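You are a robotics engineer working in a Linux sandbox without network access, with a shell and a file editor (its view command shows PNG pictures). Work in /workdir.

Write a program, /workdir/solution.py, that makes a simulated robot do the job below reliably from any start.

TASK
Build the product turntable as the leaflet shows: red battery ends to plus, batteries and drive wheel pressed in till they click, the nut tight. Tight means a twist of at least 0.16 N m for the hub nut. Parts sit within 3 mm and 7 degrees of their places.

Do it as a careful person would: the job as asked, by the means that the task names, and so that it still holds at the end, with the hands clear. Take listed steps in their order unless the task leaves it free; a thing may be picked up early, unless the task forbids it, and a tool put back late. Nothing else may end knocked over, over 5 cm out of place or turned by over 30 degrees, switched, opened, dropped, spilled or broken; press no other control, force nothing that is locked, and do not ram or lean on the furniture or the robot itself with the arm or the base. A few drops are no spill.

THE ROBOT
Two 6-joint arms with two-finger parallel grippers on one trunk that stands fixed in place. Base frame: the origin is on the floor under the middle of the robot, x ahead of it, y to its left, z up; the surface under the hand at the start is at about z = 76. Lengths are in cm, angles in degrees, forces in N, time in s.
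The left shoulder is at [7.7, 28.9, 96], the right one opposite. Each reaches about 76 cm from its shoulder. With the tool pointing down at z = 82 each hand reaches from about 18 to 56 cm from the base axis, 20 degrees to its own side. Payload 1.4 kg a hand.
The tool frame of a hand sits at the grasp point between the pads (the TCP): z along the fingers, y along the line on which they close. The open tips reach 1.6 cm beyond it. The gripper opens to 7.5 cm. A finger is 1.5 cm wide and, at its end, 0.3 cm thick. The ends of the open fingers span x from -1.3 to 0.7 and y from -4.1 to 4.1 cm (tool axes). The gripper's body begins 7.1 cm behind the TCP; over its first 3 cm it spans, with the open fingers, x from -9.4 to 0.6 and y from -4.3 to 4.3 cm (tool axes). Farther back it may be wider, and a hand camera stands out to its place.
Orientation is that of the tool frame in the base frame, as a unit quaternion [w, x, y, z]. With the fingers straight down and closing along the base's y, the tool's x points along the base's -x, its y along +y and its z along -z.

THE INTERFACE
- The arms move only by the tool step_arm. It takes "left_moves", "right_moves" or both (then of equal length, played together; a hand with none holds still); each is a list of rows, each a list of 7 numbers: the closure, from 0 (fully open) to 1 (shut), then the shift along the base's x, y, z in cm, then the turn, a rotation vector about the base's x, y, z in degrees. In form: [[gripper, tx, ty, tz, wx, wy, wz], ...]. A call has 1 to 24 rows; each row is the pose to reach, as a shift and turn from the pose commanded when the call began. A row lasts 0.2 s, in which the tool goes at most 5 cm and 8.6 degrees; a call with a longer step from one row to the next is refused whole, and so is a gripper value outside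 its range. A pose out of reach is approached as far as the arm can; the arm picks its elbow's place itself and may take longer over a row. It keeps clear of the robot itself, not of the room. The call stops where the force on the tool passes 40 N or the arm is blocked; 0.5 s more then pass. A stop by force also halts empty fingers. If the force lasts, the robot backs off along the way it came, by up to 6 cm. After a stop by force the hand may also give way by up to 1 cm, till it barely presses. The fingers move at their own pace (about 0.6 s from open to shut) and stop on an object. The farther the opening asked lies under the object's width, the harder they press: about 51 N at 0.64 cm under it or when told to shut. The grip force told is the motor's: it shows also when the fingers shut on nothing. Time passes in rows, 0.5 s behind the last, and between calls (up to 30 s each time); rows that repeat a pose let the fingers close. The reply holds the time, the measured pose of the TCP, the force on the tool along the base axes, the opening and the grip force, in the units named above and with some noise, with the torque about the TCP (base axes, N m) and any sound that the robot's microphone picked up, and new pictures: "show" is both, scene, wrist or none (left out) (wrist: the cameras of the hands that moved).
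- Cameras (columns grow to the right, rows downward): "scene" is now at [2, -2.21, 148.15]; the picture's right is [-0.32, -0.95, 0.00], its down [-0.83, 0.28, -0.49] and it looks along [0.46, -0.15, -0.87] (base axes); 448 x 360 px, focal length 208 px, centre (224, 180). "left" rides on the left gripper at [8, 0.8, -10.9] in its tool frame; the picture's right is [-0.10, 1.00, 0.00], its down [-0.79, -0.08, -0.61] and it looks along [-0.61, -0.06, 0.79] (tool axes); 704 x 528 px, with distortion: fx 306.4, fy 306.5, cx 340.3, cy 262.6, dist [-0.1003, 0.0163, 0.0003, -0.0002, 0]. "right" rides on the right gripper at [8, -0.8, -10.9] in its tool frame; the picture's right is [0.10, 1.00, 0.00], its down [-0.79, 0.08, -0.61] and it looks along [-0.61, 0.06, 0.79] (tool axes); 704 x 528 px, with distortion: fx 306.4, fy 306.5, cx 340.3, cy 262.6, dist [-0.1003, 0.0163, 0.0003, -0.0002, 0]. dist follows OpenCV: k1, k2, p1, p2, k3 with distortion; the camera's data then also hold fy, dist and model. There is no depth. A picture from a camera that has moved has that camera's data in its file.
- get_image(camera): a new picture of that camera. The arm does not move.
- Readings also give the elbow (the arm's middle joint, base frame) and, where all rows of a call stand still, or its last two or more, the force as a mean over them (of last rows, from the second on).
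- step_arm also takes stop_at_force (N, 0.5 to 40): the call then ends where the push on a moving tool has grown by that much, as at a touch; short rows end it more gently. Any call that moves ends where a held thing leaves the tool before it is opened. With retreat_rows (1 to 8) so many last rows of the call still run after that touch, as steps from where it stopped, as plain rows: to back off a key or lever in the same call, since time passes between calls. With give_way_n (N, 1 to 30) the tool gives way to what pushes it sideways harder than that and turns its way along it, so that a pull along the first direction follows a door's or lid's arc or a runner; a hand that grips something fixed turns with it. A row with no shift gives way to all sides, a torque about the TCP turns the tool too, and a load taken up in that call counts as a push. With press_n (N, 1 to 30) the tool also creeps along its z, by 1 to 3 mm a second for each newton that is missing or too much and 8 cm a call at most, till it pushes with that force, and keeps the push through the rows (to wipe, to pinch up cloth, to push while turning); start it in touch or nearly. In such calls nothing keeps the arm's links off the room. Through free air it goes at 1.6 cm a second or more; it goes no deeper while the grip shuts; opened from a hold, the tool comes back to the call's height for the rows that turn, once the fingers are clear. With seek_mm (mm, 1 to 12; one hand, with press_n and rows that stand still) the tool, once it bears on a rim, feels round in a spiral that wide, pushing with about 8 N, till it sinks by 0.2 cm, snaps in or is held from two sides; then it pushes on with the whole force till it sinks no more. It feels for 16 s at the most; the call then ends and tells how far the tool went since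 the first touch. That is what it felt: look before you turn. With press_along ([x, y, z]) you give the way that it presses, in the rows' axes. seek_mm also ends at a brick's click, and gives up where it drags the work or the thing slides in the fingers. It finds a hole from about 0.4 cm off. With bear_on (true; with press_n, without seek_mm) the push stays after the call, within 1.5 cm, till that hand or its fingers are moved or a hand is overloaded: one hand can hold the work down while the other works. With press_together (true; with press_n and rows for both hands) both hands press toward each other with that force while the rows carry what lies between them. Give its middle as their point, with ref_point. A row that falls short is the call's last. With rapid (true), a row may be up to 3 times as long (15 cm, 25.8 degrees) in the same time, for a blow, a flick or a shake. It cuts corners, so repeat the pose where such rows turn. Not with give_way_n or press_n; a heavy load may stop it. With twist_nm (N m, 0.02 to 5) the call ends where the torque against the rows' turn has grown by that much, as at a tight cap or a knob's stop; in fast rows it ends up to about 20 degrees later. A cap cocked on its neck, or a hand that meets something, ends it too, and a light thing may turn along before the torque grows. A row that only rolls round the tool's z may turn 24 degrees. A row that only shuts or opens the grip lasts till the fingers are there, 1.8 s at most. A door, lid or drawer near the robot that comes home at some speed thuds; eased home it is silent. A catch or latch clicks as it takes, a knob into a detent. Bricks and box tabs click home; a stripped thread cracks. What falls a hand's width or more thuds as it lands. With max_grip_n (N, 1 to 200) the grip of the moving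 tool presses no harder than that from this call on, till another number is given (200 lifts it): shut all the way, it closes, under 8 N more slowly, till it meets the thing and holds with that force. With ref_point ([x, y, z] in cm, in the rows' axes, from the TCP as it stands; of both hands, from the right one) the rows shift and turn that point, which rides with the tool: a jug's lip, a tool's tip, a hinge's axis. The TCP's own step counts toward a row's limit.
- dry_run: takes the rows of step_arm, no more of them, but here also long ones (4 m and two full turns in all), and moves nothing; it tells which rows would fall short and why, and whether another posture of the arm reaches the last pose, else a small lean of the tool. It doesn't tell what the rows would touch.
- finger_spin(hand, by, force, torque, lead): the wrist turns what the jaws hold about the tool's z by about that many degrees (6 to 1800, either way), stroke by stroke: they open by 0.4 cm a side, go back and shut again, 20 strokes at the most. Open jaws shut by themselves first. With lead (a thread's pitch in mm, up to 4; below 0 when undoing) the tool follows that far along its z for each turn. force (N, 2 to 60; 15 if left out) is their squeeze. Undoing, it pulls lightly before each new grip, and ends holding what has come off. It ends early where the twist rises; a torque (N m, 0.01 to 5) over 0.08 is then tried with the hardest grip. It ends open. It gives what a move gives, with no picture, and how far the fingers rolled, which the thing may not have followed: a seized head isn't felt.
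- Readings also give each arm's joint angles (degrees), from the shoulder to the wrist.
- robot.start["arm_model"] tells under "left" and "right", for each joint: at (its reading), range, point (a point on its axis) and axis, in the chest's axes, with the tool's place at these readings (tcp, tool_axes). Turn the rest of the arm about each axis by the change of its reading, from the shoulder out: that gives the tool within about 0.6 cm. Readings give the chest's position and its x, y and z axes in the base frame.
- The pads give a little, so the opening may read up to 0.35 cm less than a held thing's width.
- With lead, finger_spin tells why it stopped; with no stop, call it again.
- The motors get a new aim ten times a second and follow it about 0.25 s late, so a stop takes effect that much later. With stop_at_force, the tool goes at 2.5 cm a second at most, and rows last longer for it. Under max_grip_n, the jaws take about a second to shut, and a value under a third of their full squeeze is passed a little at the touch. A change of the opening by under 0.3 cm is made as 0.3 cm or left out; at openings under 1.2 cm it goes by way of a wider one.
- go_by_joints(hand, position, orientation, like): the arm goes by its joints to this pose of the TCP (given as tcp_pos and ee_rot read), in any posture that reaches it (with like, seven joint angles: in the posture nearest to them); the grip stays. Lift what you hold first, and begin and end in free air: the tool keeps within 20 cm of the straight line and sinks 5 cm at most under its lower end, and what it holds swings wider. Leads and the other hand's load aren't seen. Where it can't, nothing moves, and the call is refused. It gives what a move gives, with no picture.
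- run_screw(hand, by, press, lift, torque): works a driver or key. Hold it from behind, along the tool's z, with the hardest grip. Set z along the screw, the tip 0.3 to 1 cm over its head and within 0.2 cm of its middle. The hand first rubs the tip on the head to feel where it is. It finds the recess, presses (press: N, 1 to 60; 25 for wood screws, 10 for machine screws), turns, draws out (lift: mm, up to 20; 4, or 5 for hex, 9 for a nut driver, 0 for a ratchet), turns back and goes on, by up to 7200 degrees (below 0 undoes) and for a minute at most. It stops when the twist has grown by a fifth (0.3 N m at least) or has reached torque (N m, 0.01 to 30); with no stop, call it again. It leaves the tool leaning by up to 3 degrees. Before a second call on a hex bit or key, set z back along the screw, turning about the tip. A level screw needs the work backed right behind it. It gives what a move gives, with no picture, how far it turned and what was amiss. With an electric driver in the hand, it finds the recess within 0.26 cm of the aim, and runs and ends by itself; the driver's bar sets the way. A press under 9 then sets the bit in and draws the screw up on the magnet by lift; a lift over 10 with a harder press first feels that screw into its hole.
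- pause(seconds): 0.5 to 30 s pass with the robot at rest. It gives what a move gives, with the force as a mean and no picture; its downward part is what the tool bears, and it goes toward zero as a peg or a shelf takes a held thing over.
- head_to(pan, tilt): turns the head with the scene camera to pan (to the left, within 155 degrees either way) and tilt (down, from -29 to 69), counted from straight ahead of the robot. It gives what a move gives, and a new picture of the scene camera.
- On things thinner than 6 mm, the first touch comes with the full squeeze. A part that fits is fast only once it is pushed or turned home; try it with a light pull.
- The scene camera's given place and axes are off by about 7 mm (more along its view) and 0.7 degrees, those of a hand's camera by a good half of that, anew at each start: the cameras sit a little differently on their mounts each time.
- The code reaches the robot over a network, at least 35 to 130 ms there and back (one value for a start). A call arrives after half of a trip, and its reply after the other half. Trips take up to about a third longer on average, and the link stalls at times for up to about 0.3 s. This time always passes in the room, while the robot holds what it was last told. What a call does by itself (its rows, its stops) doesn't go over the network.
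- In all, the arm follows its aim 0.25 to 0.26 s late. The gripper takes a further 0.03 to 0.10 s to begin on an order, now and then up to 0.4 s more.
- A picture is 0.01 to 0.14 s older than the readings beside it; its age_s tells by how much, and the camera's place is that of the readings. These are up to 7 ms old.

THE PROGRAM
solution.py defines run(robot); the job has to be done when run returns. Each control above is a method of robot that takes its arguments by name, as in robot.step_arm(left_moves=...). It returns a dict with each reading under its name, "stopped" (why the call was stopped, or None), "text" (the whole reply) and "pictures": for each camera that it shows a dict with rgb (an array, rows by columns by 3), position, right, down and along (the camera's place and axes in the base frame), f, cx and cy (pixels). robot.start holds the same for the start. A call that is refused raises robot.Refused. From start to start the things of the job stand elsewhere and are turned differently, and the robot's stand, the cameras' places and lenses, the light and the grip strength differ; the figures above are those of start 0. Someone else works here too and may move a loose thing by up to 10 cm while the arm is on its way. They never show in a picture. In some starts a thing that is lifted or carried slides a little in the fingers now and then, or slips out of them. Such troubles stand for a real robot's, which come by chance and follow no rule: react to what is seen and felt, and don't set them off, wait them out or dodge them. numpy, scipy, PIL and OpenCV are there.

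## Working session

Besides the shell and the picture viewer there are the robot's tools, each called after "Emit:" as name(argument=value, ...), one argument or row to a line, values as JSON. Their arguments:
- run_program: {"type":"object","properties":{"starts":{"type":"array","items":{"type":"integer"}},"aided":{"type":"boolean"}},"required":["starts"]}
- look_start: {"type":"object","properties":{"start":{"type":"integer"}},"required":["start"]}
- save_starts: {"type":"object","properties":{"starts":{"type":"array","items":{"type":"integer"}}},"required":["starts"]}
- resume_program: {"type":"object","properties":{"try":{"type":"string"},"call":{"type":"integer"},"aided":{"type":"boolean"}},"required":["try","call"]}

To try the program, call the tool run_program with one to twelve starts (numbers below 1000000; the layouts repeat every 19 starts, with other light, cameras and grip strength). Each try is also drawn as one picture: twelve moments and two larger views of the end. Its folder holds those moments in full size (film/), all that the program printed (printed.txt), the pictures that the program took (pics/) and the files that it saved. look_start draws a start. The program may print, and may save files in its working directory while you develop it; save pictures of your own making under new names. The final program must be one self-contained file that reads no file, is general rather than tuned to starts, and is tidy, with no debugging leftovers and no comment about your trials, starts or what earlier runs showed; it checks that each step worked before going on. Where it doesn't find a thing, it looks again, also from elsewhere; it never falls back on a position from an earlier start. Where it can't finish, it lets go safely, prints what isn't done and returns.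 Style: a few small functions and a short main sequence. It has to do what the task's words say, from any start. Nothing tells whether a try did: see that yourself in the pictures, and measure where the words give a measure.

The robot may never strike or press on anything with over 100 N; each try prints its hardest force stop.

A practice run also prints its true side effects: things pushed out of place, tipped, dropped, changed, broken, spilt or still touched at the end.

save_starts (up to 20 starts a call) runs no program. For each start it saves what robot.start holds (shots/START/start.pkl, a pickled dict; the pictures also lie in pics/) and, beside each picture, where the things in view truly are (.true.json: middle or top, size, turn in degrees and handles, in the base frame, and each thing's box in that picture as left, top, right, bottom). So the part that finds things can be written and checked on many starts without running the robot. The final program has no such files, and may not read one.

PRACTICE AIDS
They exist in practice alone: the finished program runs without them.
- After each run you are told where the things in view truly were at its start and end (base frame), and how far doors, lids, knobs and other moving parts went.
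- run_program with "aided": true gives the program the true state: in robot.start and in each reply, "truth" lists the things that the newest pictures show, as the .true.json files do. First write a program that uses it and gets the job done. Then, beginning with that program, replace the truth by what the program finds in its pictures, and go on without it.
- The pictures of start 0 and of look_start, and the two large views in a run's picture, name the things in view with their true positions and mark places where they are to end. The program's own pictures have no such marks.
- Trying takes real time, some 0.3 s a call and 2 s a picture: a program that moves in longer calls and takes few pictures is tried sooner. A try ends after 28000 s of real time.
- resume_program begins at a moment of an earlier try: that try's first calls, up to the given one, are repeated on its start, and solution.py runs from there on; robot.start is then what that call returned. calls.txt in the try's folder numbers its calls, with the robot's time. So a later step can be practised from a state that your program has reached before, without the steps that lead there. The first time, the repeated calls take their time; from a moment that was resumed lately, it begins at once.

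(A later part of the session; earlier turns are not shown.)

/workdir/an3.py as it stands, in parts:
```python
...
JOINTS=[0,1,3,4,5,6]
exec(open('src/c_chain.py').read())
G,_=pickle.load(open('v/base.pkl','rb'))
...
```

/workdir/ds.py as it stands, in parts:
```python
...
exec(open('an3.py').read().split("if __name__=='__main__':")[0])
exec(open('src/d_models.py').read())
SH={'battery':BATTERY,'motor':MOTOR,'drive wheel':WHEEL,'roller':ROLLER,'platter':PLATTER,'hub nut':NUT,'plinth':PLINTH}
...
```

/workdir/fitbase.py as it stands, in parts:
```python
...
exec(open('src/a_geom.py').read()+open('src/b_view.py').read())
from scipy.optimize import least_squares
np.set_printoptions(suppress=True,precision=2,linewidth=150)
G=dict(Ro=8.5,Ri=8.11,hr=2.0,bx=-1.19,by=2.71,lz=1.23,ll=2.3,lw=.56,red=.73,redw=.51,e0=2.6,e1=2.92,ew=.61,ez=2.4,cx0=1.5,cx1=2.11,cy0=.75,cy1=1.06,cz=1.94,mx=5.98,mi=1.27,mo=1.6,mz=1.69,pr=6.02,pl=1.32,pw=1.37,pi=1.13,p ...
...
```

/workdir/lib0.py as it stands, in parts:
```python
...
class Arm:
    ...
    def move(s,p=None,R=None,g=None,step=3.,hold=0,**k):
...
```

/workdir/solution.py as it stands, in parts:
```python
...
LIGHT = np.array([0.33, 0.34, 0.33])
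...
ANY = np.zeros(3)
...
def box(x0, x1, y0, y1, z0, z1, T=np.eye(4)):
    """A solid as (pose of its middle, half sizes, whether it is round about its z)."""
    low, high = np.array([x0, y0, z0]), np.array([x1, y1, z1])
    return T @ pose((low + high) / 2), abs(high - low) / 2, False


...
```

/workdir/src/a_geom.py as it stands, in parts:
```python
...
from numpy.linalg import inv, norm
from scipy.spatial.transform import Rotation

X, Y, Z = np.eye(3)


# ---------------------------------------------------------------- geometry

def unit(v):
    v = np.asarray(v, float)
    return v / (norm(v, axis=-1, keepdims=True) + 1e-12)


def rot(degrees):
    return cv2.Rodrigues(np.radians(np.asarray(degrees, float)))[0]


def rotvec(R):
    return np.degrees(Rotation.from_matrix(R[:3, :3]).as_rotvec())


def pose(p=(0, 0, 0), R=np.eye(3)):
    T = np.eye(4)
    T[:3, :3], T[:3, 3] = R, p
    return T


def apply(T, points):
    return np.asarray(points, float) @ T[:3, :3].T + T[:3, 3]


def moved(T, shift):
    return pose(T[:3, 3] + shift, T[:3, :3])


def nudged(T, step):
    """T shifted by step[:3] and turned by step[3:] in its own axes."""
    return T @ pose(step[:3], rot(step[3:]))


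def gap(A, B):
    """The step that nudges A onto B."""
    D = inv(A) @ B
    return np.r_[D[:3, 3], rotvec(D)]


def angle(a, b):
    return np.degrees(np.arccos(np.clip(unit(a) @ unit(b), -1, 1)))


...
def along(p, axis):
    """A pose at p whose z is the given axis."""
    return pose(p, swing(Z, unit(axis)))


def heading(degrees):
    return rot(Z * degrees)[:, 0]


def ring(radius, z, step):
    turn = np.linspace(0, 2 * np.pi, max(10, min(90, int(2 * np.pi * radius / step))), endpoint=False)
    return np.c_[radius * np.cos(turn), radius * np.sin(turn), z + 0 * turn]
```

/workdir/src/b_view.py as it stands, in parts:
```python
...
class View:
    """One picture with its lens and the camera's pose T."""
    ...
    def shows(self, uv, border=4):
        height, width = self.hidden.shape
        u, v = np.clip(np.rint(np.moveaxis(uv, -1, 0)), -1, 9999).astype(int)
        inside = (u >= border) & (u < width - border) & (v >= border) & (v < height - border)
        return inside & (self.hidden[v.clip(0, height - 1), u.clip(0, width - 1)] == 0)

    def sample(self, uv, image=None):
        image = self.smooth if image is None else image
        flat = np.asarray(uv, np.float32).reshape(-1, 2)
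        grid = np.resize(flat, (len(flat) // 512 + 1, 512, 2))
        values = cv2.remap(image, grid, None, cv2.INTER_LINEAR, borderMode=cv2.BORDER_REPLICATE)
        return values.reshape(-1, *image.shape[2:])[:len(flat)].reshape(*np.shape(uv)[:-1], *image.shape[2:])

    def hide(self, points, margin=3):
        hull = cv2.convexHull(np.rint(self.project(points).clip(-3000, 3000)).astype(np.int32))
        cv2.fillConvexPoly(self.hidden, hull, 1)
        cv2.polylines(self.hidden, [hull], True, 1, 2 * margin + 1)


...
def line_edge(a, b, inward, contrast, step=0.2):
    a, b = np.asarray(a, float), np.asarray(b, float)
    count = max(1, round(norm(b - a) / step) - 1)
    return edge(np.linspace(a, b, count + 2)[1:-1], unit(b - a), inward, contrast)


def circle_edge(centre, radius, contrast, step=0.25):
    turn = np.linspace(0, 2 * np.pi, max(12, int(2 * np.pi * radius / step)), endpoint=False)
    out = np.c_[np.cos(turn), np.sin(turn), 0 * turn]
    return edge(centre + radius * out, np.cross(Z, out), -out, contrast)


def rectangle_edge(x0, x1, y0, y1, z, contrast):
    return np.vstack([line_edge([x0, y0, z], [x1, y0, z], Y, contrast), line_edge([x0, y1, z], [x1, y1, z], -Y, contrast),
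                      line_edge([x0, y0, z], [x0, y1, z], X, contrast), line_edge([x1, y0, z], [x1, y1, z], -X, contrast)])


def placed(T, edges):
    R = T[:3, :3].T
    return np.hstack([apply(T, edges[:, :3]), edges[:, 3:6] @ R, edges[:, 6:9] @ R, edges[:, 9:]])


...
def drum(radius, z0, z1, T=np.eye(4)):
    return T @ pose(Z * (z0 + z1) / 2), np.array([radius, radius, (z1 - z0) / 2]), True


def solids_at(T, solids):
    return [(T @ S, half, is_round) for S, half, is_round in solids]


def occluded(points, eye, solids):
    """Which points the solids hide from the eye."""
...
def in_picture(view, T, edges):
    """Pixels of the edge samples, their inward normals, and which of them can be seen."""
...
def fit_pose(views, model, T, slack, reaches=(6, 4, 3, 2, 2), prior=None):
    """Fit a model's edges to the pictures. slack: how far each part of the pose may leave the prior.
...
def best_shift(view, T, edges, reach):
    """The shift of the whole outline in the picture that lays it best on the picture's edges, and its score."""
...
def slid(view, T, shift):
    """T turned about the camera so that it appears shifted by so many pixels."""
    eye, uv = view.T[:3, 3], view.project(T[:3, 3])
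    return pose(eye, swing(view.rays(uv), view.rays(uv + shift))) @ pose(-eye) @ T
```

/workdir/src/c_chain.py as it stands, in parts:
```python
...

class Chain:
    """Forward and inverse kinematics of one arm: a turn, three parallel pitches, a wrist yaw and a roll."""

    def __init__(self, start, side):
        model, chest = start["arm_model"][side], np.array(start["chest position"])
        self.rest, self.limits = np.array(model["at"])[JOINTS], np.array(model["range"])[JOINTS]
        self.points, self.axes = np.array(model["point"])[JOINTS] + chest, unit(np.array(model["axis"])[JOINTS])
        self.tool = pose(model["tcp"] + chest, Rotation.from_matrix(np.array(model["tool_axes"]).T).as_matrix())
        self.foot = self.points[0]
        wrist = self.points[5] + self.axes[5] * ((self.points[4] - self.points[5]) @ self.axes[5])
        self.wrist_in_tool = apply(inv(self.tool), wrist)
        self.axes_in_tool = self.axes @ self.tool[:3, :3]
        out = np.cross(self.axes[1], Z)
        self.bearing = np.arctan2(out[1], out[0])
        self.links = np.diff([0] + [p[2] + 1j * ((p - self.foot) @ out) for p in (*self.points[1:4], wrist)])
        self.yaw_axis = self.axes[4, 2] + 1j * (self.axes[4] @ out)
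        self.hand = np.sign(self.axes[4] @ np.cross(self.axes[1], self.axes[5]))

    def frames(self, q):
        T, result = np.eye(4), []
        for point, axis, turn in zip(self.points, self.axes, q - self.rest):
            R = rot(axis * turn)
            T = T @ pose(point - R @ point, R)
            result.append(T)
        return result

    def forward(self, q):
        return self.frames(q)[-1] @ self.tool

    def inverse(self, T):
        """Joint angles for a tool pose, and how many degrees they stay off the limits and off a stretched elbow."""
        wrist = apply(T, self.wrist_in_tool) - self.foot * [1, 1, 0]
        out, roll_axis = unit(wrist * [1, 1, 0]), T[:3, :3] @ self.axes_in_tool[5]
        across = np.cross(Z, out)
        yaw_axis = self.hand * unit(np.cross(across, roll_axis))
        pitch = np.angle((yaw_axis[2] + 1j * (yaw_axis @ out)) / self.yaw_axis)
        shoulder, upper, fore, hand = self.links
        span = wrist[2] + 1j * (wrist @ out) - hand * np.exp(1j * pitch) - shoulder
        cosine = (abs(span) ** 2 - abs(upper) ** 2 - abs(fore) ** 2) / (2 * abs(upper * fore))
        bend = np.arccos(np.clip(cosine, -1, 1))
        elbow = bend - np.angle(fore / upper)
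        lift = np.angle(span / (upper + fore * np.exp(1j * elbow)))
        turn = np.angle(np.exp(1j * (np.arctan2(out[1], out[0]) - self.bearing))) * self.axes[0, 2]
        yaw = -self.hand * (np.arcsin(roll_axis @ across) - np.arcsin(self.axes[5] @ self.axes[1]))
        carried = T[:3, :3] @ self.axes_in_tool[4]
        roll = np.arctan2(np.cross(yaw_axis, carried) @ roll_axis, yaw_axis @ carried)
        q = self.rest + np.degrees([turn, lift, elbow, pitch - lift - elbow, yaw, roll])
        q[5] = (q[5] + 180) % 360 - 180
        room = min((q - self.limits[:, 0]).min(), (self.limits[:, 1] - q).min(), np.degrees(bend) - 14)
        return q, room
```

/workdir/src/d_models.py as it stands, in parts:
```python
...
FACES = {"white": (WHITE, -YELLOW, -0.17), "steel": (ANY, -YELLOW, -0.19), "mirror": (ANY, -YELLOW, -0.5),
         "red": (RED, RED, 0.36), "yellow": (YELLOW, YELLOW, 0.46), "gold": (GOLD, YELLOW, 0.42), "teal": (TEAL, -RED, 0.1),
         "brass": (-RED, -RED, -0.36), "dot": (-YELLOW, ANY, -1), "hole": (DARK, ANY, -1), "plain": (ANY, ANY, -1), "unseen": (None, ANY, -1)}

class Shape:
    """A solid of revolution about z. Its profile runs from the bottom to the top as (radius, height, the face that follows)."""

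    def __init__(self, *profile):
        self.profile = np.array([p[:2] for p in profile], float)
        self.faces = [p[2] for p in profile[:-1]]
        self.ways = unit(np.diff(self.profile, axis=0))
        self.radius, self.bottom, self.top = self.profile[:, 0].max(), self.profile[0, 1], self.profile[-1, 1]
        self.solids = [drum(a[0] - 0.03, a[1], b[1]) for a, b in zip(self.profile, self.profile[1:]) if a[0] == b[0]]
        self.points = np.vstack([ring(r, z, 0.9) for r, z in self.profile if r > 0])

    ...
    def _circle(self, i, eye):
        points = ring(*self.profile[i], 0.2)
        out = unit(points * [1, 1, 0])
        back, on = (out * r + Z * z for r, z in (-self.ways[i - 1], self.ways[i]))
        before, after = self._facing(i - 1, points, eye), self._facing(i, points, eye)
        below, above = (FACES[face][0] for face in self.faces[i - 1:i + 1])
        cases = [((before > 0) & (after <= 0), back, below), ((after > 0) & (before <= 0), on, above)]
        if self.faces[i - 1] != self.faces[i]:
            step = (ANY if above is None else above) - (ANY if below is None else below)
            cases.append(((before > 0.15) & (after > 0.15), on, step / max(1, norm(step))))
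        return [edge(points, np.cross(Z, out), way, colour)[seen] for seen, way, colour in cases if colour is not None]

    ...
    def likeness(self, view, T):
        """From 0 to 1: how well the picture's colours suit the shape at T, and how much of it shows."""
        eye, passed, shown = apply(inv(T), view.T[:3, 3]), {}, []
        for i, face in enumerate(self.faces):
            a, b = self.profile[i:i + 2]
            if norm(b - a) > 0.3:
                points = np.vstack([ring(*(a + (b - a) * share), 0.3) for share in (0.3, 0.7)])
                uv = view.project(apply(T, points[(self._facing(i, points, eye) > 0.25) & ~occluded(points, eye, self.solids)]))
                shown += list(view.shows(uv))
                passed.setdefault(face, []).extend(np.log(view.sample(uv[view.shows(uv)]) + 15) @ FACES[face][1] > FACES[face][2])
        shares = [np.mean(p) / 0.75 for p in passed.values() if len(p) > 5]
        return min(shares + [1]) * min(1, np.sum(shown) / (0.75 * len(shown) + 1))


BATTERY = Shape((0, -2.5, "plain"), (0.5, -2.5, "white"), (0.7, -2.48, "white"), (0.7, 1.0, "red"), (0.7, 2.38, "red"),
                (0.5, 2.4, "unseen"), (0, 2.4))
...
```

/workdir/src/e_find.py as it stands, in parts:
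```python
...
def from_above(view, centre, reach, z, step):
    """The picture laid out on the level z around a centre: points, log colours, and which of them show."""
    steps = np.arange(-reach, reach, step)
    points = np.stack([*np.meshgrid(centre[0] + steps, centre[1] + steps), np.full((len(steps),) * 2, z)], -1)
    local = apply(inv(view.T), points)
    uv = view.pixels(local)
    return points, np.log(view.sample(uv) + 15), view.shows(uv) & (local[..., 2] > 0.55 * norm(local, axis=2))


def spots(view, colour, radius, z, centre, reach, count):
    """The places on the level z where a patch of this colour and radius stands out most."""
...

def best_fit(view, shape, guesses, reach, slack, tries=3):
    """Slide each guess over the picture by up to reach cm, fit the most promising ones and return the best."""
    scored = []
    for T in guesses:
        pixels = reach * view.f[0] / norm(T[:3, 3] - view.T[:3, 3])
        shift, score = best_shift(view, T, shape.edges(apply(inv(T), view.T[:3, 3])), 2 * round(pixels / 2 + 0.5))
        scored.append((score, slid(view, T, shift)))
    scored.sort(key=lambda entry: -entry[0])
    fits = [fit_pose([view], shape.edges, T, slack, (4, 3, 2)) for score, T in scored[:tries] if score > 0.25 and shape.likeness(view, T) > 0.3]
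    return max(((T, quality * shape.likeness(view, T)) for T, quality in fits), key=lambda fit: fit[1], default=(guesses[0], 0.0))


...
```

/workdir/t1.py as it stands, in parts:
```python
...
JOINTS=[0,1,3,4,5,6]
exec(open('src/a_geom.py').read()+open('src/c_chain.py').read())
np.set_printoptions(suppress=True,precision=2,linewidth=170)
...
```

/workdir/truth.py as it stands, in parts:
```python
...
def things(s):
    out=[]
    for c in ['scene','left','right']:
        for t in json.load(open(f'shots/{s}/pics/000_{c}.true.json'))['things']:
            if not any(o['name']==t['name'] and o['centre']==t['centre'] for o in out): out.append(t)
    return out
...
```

View /workdir/v/m.png

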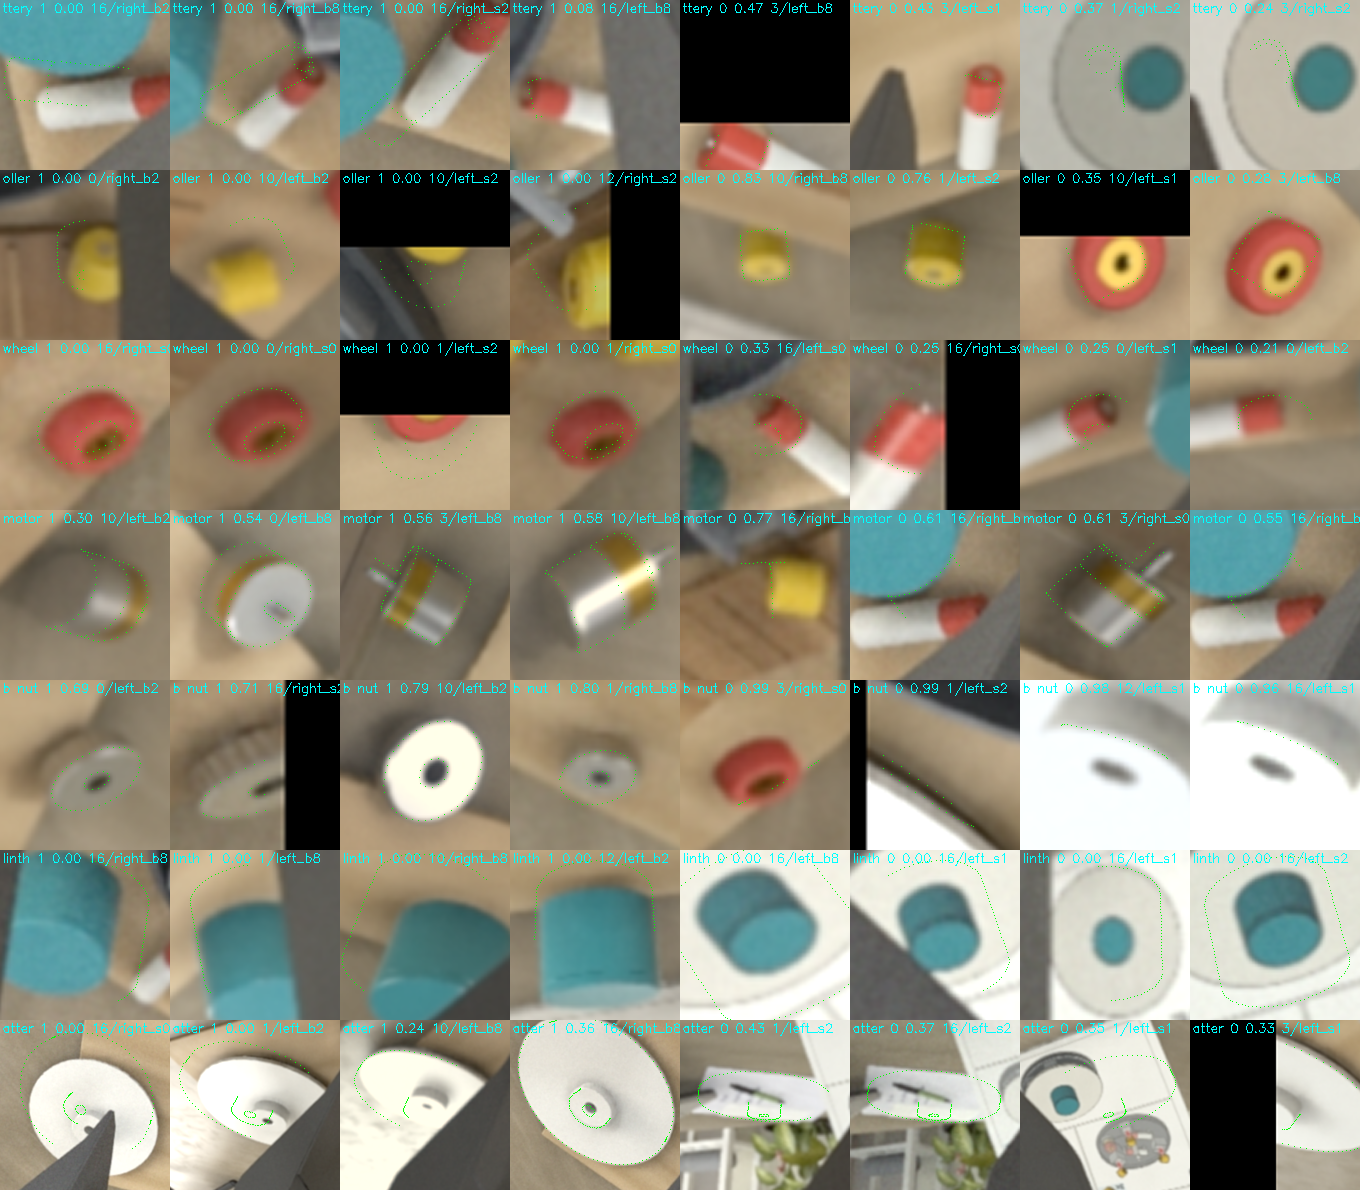

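```bash
cd /workdir && python - <<'EOF'
s=open('src/a_geom.py').read()
s=s.replace('''def angle(a, b):
    return np.degrees(np.arccos(np.clip(unit(a) @ unit(b), -1, 1)))''','''def angle(a, b):
    return np.degrees(np.arccos(np.clip((unit(a) * unit(b)).sum(-1), -1, 1)))''')
s=s.replace('''def moved(T, shift):
    return pose(T[:3, 3] + shift, T[:3, :3])''','''def moved(T, shift):
    T = T.copy()
    T[..., :3, 3] += shift
    return T


def turned(degrees):
    return pose(R=rot(degrees))''')
s=s.replace("from scipy.spatial.transform","from scipy.optimize import least_squares\nfrom scipy.spatial.transform")
s=s.replace("X, Y, Z = np.eye(3)\n","""X, Y, Z = np.eye(3)
TABLE = 76.0  # the height of the table
LEVEL = 76.8  # about the height on which the parts lie
""")
open('src/a_geom.py','w').write(s)

s=open('src/d_models.py').read()
s=s.replace('"brass": (-RED, -RED, -0.36)','"brass": (-RED, -RED, -0.55)').replace('"teal": (TEAL, -RED, 0.1)','"teal": (TEAL, -RED, 0.06)')
s=s.replace("def __init__(self, *profile):\n","def __init__(self, key_face, *profile):\n        self.key_face = key_face\n")
s=s.replace('''        if self.faces[i - 1] != self.faces[i]:
            step = (ANY if above is None else above) - (ANY if below is None else below)
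            cases.append(((before > 0.15) & (after > 0.15), on, step / max(1, norm(step))))''','''        if self.faces[i - 1] != self.faces[i] and below is not None and above is not None:
            cases.append(((before > 0.15) & (after > 0.15), on, (above - below) / max(1, norm(above - below))))''')
s=s.replace("return min(shares + [1]) * min(1, np.sum(shown) / (0.75 * len(shown) + 1))","return min(shares + [1, len(passed[self.key_face]) / 8]) * min(1, np.sum(shown) / (0.75 * len(shown) + 1))")
s=s[:s.index('BATTERY = ')]+'''BATTERY = Shape("red", (0, -2.5, "plain"), (0.5, -2.5, "white"), (0.7, -2.48, "white"), (0.7, 1.0, "red"), (0.7, 2.38, "red"),
                (0.5, 2.4, "unseen"), (0, 2.4))
MOTOR = Shape("gold", (0, -1.05, "unseen"), (1.24, -1.05, "mirror"), (1.24, 0.2, "gold"), (1.24, 0.93, "steel"), (1.18, 1.03, "steel"),
              (0.19, 1.03, "plain"), (0.19, 2.1, "plain"), (0, 2.25))
WHEEL = Shape("red", (0, -0.55, "brass"), (0.65, -0.55, "red"), (1.08, -0.55, "red"), (1.35, -0.28, "red"), (1.35, 0.28, "red"),
              (1.08, 0.55, "red"), (0.65, 0.55, "brass"), (0, 0.55))
ROLLER = Shape("yellow", (0, -0.9, "dot"), (0.3, -0.9, "yellow"), (0.88, -0.9, "yellow"), (1, -0.78, "yellow"), (1, 0.78, "yellow"),
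               (0.88, 0.9, "yellow"), (0.3, 0.9, "dot"), (0, 0.9))
PLATTER = Shape("white", (0, -1.45, "white"), (8.5, -1.45, "white"), (8.5, -0.2, "white"), (2.1, -0.2, "unseen"), (2.1, 1.45, "unseen"),
                (0.8, 1.45, "white"), (0.63, 1.45, "hole"), (0, 1.45))
NUT = Shape("steel", (0, -0.75, "hole"), (0.42, -0.75, "steel"), (1.45, -0.75, "unseen"), (1.46, 0.68, "plain"), (1.45, 0.72, "steel"),
            (0.42, 0.75, "hole"), (0, 0.75))
PLINTH = Shape("teal", (0, -2.15, "teal"), (2.7, -2.15, "teal"), (2.7, 2.08, "teal"), (2.63, 2.15, "teal"), (0, 2.15))

BAYS = [pose([-1.2, y, 0]) for y in (2.71, -2.71)]
POCKETS = [pose(heading(turn) * 6.01, rot(Z * turn)) for turn in (61.9, 180, -61.9)]
MOTOR_RING = X * 5.98


class Product:
    """The turntable's base with the parts fitted to it so far. Its x points the way of the batteries' plus ends."""

    def __init__(self):
        self.pose, self.fitted = None, []
        self.solids = [drum(0.6, 0, 6.3), drum(0.42, 0, 7.7)]
        edges = [circle_edge(Z * 2, 8.5, DARK, 0.36), circle_edge(Z * 2, 8.11, DARK, 0.36), circle_edge(Z * 7.9, 0.3, ANY),
                 circle_edge(MOTOR_RING + Z * 1.69, 1.27, DARK), circle_edge(MOTOR_RING + Z * 1.69, 1.6, LIGHT)]
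        self.outer_rim = len(edges[0])
        blocks = [(T, 2.59, 2.92, -0.61, 0.61, 2.41) for T in BAYS]
        blocks += [(T, 1.49, 2.11, *y, 1.96) for T in BAYS for y in ((0.75, 1.06), (-1.06, -0.75))]
        blocks += [block for T in POCKETS for block in ((T, -1.32, 1.32, 1.11, 1.37, 3.52), (T, 1.05, 1.32, -1.11, 1.11, 2.93))]
        for T, *sizes, top in blocks:
            for side in (T, T @ turned(Z * 180)):
                self.solids.append(box(*sizes, 0, top, side))
                edges.append(placed(side, rectangle_edge(*sizes, top, LIGHT)))
        for T in BAYS:
            edges += [placed(T, rectangle_edge(-2.3, 0.72, -0.56, 0.56, 1.25, WHITE)), placed(T, rectangle_edge(0.72, 2.3, -0.51, 0.51, 1.25, RED))]
        self.solids += [box(-1.32, 1.32, -1.37, 1.37, 0, 2.5, T) for T in POCKETS]
        self.bare_edges = np.vstack(edges)
        self.bare_points = np.vstack([self.bare_edges[::2, :3]] + [ring(0.6, z, 1) for z in np.arange(2, 8.5, 0.98)])

    def edges(self, eye):
        found, solids = self.bare_edges, self.solids + [s for shape, T in self.fitted for s in solids_at(T, shape.solids)]
        near_rim = (np.arange(len(found)) < self.outer_rim) & (((eye - found[:, :3]) * found[:, 6:9]).sum(1) < 0)
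        found = np.vstack([found[~near_rim]] + [placed(T, shape.edges(apply(inv(T), eye))) for shape, T in self.fitted if shape is PLATTER])
        return found[~occluded(found[:, :3], eye, solids)]

    def points(self):
        return apply(self.pose, np.vstack([self.bare_points] + [apply(T, shape.points) for shape, T in self.fitted]))
'''
open('src/d_models.py','w').write(s)

s=open('src/c_chain.py').read()
s=s[:s.index('    def frames')]+'''    def forward(self, q):
        T = np.eye(4)
        for point, axis, turn in zip(self.points, self.axes, q - self.rest):
            R = rot(axis * turn)
            T = T @ pose(point - R @ point, R)
        return T @ self.tool

    def inverse(self, T):
        """Joint angles for one tool pose or a stack of them; the elbow is stretched where a pose is out of reach."""
        R = T[..., :3, :3]
        wrist = R @ self.wrist_in_tool + T[..., :3, 3] - self.foot * [1, 1, 0]
        out, roll_axis, carried = unit(wrist * [1, 1, 0]), R @ self.axes_in_tool[5], R @ self.axes_in_tool[4]
        across = np.cross(Z, out)
        yaw_axis = self.hand * unit(np.cross(across, roll_axis))
        pitch = np.angle((yaw_axis[..., 2] + 1j * dot(yaw_axis, out)) / self.yaw_axis)
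        shoulder, upper, fore, hand = self.links
        span = wrist[..., 2] + 1j * dot(wrist, out) - hand * np.exp(1j * pitch) - shoulder
        cosine = (abs(span) ** 2 - abs(upper) ** 2 - abs(fore) ** 2) / (2 * abs(upper * fore))
        elbow = np.arccos(np.clip(cosine, -1, 1)) - np.angle(fore / upper)
        lift = np.angle(span / (upper + fore * np.exp(1j * elbow)))
        turn = np.angle((out[..., 0] + 1j * out[..., 1]) * np.exp(-1j * self.bearing)) * self.axes[0, 2]
        yaw = -self.hand * (np.arcsin(dot(roll_axis, across)) - np.arcsin(self.axes[5] @ self.axes[1]))
        roll = np.arctan2(dot(np.cross(yaw_axis, carried), roll_axis), dot(yaw_axis, carried))
        return (self.rest + np.degrees(np.stack([turn, lift, elbow, pitch - lift - elbow, yaw, roll], -1)) + 180) % 360 - 180

    def room(self, q):
        """How many degrees these joint angles stay off the limits."""
        return np.minimum(q - self.limits[:, 0], self.limits[:, 1] - q).min(-1)
'''
s=s.replace("        self.hand = np.sign","        self.limits[2, 0] = max(self.limits[2, 0], self.rest[2] - np.degrees(np.angle(self.links[2] / self.links[1])) + 14)\n        self.hand = np.sign")
s=s.replace("class Chain:","JOINTS = [0, 1, 3, 4, 5, 6]\n\n\nclass Chain:")
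open('src/c_chain.py','w').write(s)
s=open('src/a_geom.py').read()
s=s.replace("def rot(degrees):","def dot(a, b):\n    return (a * b).sum(-1)\n\n\ndef rot(degrees):").replace("(unit(a) * unit(b)).sum(-1)","dot(unit(a), unit(b))")
open('src/a_geom.py','w').write(s)
EOF
cat > t5.py <<'EOF'
import pickle
exec(open('src/a_geom.py').read()+open('src/c_chain.py').read())
st=pickle.load(open('shots/3/start.pkl','rb')); C=Chain(st,'left'); print(C.limits.T)
rng=np.random.default_rng(0); Q=rng.uniform([-60,-20,30,-60,50,-110],[60,60,130,85,130,110],(500,6)); T=np.array([C.forward(q) for q in Q]); e=abs(C.inverse(T)-Q).max(1); print(np.percentile(e,[50,90,99]))
EOF
python t5.py
```

```text
[[-148.          -88.           27.75834231  -88.            2.
  -118.        ]
 [ 173.          118.          175.           88.          178.
   118.        ]]
[0.00507513 0.01117276 0.06644409]
```

```bash
cd /workdir && cat > src/c_gripper.py <<'EOF'


# ---------------------------------------------------------------- the gripper

DOWN = np.diag([-1.0, 1.0, -1.0])
TIP, TIP_HALF, OPEN = 1.6, 0.76, 7.5
# A finger's outline as its camera sees it, in tool axes, with y counted from the finger's inner face.
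FINGER_OUTSIDE = np.array([[0.68, 0, 1.6], [0.68, 0.18, 1.6], [0.72, 0.28, 0.9], [0.71, 0.44, 0], [0.7, 0.53, -0.5], [0.73, 0.65, -1.2],
                           [0.73, 1.08, -2.2], [0.73, 1.5, -3.2]])
FINGER_INSIDE = np.array([[-0.81, 0, 1.6], [-1.44, 0, 1], [-2.27, 0.02, 0], [-3.34, 0.1, -1.2], [-4.43, 0.17, -2.4]])
FINGER_ROOT = np.array([[-0.81, 0.2, 1.6], [0.73, 2.4, -5.4], [0.73, 0, -5.4], [-9, 0, -5.4], [-9, 2, -5.4]])
HAND_BLOCKS = np.array([[[-9.5, -4.8, -22], [1.5, 4.8, -5.6]], [[0, -3, -15], [10.5, 3, -9.3]]])


def finger_points(points, width, side):
    return (points + Y * width / 2) * [1, side, 1]


def block_corners(block):
    return np.array(np.meshgrid(*block.T)).reshape(3, -1).T


def finger_edges(width):
    found = []
    for side in (1, -1):
        outside, inside = (finger_points(p, width, side) for p in (FINGER_OUTSIDE, FINGER_INSIDE))
        found.append(line_edge(*outside[:2], -Z, DARK, 0.05))
        found += [line_edge(a, b, -side * Y, DARK) for a, b in zip(outside[1:], outside[2:])]
        found += [line_edge(a, b, side * Y, DARK) for a, b in zip(inside, inside[1:])]
    return np.vstack(found)


def gripper_corners(width):
    finger = np.vstack([FINGER_OUTSIDE[[0, 1, 7]], FINGER_INSIDE[:1], FINGER_ROOT])
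    return np.vstack([finger_points(finger, width, side) for side in (1, -1)] + [block_corners(b) for b in HAND_BLOCKS])


def gripper_distance(points, width, opening):
    """About how far points in tool axes lie outside the hand while it closes from the opening to the width."""
    x, y, up = points[..., 0], abs(points[..., 1]), TIP - points[..., 2]
    outer = opening / 2 + np.interp(up, [0, 2.8, 7], [0.2, 0.66, 2.4])
    outside = np.stack([np.maximum(width / 2 - y, y - outer), np.maximum(x - TIP_HALF, -0.74 * (x + TIP_HALF + 0.92 * up)), np.maximum(-up, up - 9)])
    distance = norm(np.maximum(outside, 0), axis=0) + np.minimum(outside.max(0), 0)
    for low, high in HAND_BLOCKS:
        distance = np.minimum(distance, np.maximum(low - points, points - high).max(-1) - 0.5)
    return distance
EOF
cat > src/f_arm.py <<'EOF'


# ---------------------------------------------------------------- moving an arm

STICTION = np.array([0.35, 0.9, 0.7, 0.6, 0.6, 0.5])  # degrees that a joint's command leads before the joint follows
FREE_AIR = LEVEL + 10


class Trouble(Exception):
    """A step did not work."""


class Arm:
    """One arm. Its poses are true ones: what the motors read, corrected by the arm's calibration."""

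    def __init__(self, robot, side):
        self.robot, self.side, self.chain = robot, side, Chain(robot.start, side)
        self.sign = 1 if side == "left" else -1
        self.errors, self.sag, self.gains = np.zeros(9), np.zeros(6), np.ones(3)
        self.closure, self.load, self.other = 0.0, np.zeros((0, 3)), None
        self.note(robot.start)
        self.aim = self.chain.inverse(self.read)
        self.mount = inv(self.read) @ View(robot.start["pictures"][side]).T

    def note(self, reply):
        w, *xyz = reply[self.side + "_ee_rot"]
        self.read = pose(reply[self.side + "_tcp_pos"], Rotation.from_quat([*xyz, w]).as_matrix())
        self.reply, self.width = reply, reply[self.side + "_width"]

    def true(self, q, errors=None):
        errors = self.errors if errors is None else errors
        return moved(self.chain.forward(q + errors[:6]), errors[6:])

    def joints(self, T):
        return self.chain.inverse(moved(T, -self.errors[6:])) - self.errors[:6]

    @property
    def q(self):
        return self.chain.inverse(self.read)

    @property
    def pose(self):
        return self.true(self.q)

    def step(self, path, **options):
        """One call that leads the command through these joint angles."""
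        start, poses = self.chain.forward(self.aim), [self.chain.forward(q) for q in path]
        rows = [[self.closure, *(T - start)[:3, 3].tolist(), *rotvec(T @ inv(start)).tolist()] for T in poses]
        self.note(self.robot.step_arm(**{self.side + "_moves": rows}, **options))
        cut_short = self.reply["stopped"] or "out of reach" in self.reply["text"]
        self.aim = self.q + self.sag if cut_short or "press_n" in options else path[-1]
        if cut_short and not options.keys() & {"press_n", "stop_at_force", "twist_nm"}:
            raise Trouble(f"the {self.side} arm was stopped: {self.reply['stopped'] or 'out of reach'}")

    def follow(self, stops, pace=3.0):
        """Go through these joint angles at no more than pace cm a row."""
        path = [self.aim]
        for q in stops:
            count = 1
            while True:
                part = np.linspace(path[-1], q, count + 1)
                poses = [self.chain.forward(p) for p in part]
                size = max(max(norm(g[:3]) / pace, norm(g[3:]) / 8) for g in map(gap, poses, poses[1:]))
                if size <= 1:
                    break
                count = max(count + 1, int(count * size))
            path += list(part[1:])
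        for first in range(1, len(path), 24):
            self.step(path[first:first + 24])

    def within_limits(self, T):
        return self.joints(T).clip(*(self.chain.limits + [3, -3]).T)

    def lift_needed(self, T):
        return max(0, FREE_AIR - apply(T, np.vstack([gripper_corners(self.width), self.load]))[:, 2].min())

    def travel(self, goal):
        """Go to a pose by way of the free air above the work."""
        start = self.pose
        rise, fall = ([moved(T, Z * z) for z in np.linspace(0, self.lift_needed(T), 1 + int(np.ceil(self.lift_needed(T) / 3)))] for T in (start, goal))
        across = [self.true(q) for q in np.linspace(self.within_limits(rise[-1]), self.within_limits(fall[-1]), 2 + int(norm(gap(start, goal)) / 25))]
        stops = rise[1:] + [moved(T, Z * self.lift_needed(T)) for T in across[1:-1]] + fall[::-1]
        self.follow([self.within_limits(T) + self.sag for T in stops])

    def park(self):
        goal = pose([26, 45 * self.sign, 98], DOWN)
        if norm((self.pose - goal)[:3, 3]) > 4:
            self.travel(goal)

    def turning(self, T, shift):
        """The way that each joint turns when the tool at T is shifted."""
        return np.where(self.joints(moved(T, 0.3 * unit(shift))) - self.joints(T) > -0.02, 1, -1)

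    def settle(self, T, up, tolerance):
        """Come to rest at T from above, again and again until the sticking joints land within the tolerance."""
        goal, lead = self.joints(T), 0.6 * STICTION * self.turning(T, -up)
        above = self.joints(moved(T, 0.5 * up))
        for attempt in range(8):
            self.follow([q + self.sag for q in (above - 4 * lead, above - 4 * lead, above - lead, (above + goal) / 2 + lead, goal + lead)])
            miss = (self.pose - T)[:3, 3]
            self.sag += (goal - self.q) * (0.9 if attempt == 0 or norm(miss) > 0.3 else 0.45)
            if norm(np.cross(miss, up)) < tolerance * (1 + attempt / 6) and abs(miss @ up) < 0.2:
                return

    def slide(self, shift, pace=0.7):
        """Go along a straight line, carrying on where the command stands."""
        start, lead = self.pose, self.aim - self.q
        count = int(np.ceil(norm(shift) / pace))
        self.follow([self.within_limits(moved(start, shift * (i + 1) / count)) + lead for i in range(count)])

    def rise(self, shift):
        """Go along a straight line against the last move."""
        self.aim, command = self.aim, self.q + self.sag + 0.6 * STICTION * self.turning(self.pose, shift)
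        start, lead, count = self.pose, command - self.q, int(np.ceil(norm(shift)))
        self.follow([self.within_limits(moved(start, shift * (i + 1) / count)) + lead for i in range(count)])

    def set_opening(self, width, **options):
        self.closure = float(np.clip(1 - width / OPEN, 0, 1))
        self.step([self.aim] * 2, **options)

    def press(self, force, way=-Z, rows=3, **options):
        self.step([self.aim] * rows, press_n=force, press_along=(self.read[:3, :3] @ self.pose[:3, :3].T @ way).tolist(), **options)

    def look(self):
        view = View(self.robot.get_image(camera=self.side)["pictures"][self.side], self.gains)
        view.q, view.width = self.q, self.width
        return self.place_view(view)

    def place_view(self, view):
        """Give a view of this hand's camera its calibrated pose, and mask the gripper in it."""
        tool = self.true(view.q)
        view.T, view.hidden[:] = tool @ self.mount, 0
        for side in (1, -1):
            for piece in ([FINGER_OUTSIDE[:6], FINGER_INSIDE[:4]], [FINGER_OUTSIDE[5:], FINGER_INSIDE[3:], FINGER_ROOT[1:]]):
                view.hide(apply(tool, finger_points(np.vstack(piece), view.width, side)))
        view.hide(apply(tool, block_corners(np.array([[-9.5, -6, -9], [1, 6, -5.4]]))))
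        return view

    def costs(self, poses, obstacles, floor, width, opening):
        """How awkward each pose is for this arm: leaning, near a joint's limit, or close to things. Infinite where it can't be taken."""
        lean, room = angle(poses[:, :3, 2], -Z), self.chain.room(self.joints(poses))
        cost = np.where((lean < 50) & (room > 4), (lean / 30) ** 2 + (np.maximum(14 - room, 0) / 8) ** 2, np.inf)
        usable = np.flatnonzero(np.isfinite(cost))
        if len(usable):
            R, p = poses[usable, :3, :3], poses[usable, :3, 3]
            corners = gripper_corners(opening)
            height = (R[:, 2] @ corners.T + p[:, 2:] - np.where(corners[:, 2] > 0, floor - 0.25, LEVEL + 1.2)).min(1)
            near = obstacles[norm(obstacles - p.mean(0), axis=1) < 19 + norm(p - p.mean(0), axis=1).max()]
            local = ((near - p[:, None]) @ R).astype(np.float32)
            clearance = np.minimum(gripper_distance(local, width, opening).min(1, initial=9), height)
            cost[usable] += np.where(clearance > -0.15, (np.maximum(0.55 - clearance, 0) / 0.2) ** 2, np.inf)
        return cost

    def vantage(self, target, wish, distance, obstacles):
        """The cost and pose of the best place from which the camera sees a target over the fingertips, looking about along wish."""
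        turns = np.array([rot(Z * yaw) @ rot(Y * pitch) @ DOWN for yaw in range(-180, 180, 12) for pitch in (12, 0, -10, -20, -30, -40)])
        sight, reaches = turns @ unit([-0.36, 0, 1]), np.array([1, 1.2, 1.45, 1.75, 2.1])
        poses = np.array([pose(target - s * distance * r - R @ self.mount[:3, 3], R) for r in reaches for R, s in zip(turns, sight)])
        cost = self.costs(poses, obstacles + Z * 1.5, LEVEL + 4, OPEN, OPEN) + np.add.outer(8 * (reaches - 1), (angle(sight, wish) / 15) ** 2).ravel()
        return cost.min(), poses[cost.argmin()]
EOF
cat >> src/e_find.py <<'EOF'
EOF
python - <<'EOF'
s=open('/workdir/src/e_find.py').read()
s=s.replace('''    local = apply(inv(view.T), points)
    uv = view.pixels(local)
    return points, np.log(view.sample(uv) + 15), view.shows(uv) & (local[..., 2] > 0.55 * norm(local, axis=2))''','''    local = apply(inv(view.T), points)
    uv = view.pixels(local)
    steep = np.minimum(local[..., 2], view.T[2, 3] - z) > 0.5 * norm(local, axis=2)
    return points, np.log(view.sample(uv) + 15), view.shows(uv) & steep''')
s=s[:s.index('def best_fit')]+'''def ranked(view, model, guesses, reach):
    """The guesses, each slid over the picture by up to reach cm to where it suits best; the most promising first."""
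    scored = []
    for T in guesses:
        pixels = reach * view.f[0] / norm(T[:3, 3] - view.T[:3, 3])
        shift, score = best_shift(view, T, model(apply(inv(T), view.T[:3, 3])), 2 * round(pixels / 2 + 0.5))
        scored.append((score, slid(view, T, shift)))
    return [T for score, T in sorted(scored, key=lambda entry: -entry[0]) if score > 0.2]


def best_of(fits):
    return max(fits, key=lambda fit: fit[1], default=(None, 0.0))


def fit_part(views, shape, T, slack, **options):
    T, quality = fit_pose(views, shape.edges, T, slack, **options)
    return T, quality * max(shape.likeness(view, T) for view in views)


def sightings(view, kind, centre, reach):
    """Poses and qualities of what looks like this kind of part near a centre."""
    found, mark = [], kind.mark
    for spot, strength in zip(*spots(view, mark.colour, mark.radius, LEVEL + mark.height, centre, reach, mark.candidates)):
        if strength > mark.least:
            ray = unit(spot - view.T[:3, 3])
            marks = [spot + ray * (LEVEL + kind.shape.resting_height(axis) + mark.offset * axis[2] - spot[2]) / ray[2] for axis in kind.postures]
            guesses = ranked(view, kind.shape.edges, [along(p - mark.offset * axis, axis) for p, axis in zip(marks, kind.postures)], mark.slide)
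            found.append(best_of(fit_part([view], kind.shape, T, [0.3, 0.3, 0.3, 6, 6, 6], reaches=(4, 3, 2))
                                 for T in guesses[:3] if kind.shape.likeness(view, T) > 0.3))
    return [fit for fit in found if fit[1] > 0.25]


def base_spot(view, centre, reach):
    """Where a dark disc as large as the base stands out most, or None."""
    points, strengths = spots(view, DARK, 8.5, LEVEL + 1.5, centre, reach, 4)
    return [p - Z * 1.5 for p in points[strengths > 0.1]]


def find_base(view, product, guesses, reach):
    """The base's pose in a hand camera's picture, and the quality of that fit."""
    fits = [fit_pose([view], product.edges, T, [2, 2, 2, 6, 6, 6], (6, 6, 4, 3, 2, 2)) for T in ranked(view, product.edges, guesses, reach)[:3]]
    return best_of((T, quality * min(1, in_picture(view, T, product.edges(apply(inv(T), view.T[:3, 3])))[2].sum() / 250)) for T, quality in fits)


def search_base(view, product, centre, reach):
    for spot in base_spot(view, centre, reach)[:2]:
        T, quality = find_base(view, product, [pose(spot, rot(Z * turn)) for turn in range(0, 360, 8)], 1.5)
        if quality > 0.6:
            return T, quality
    return None, 0.0
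'''
open('/workdir/src/e_find.py','w').write(s)
s=open('/workdir/src/d_models.py').read()
s=s.replace('''    def edges(self, eye):
        found = [e for''','''    def resting_height(self, axis):
        """How far the shape's lowest point lies under its middle when its z points this way."""
        return (self.profile @ [norm(axis[:2]), -axis[2]]).max()

    def edges(self, eye):
        found = [e for''')
open('/workdir/src/d_models.py','w').write(s)
EOF
```

```text
(no output)
```

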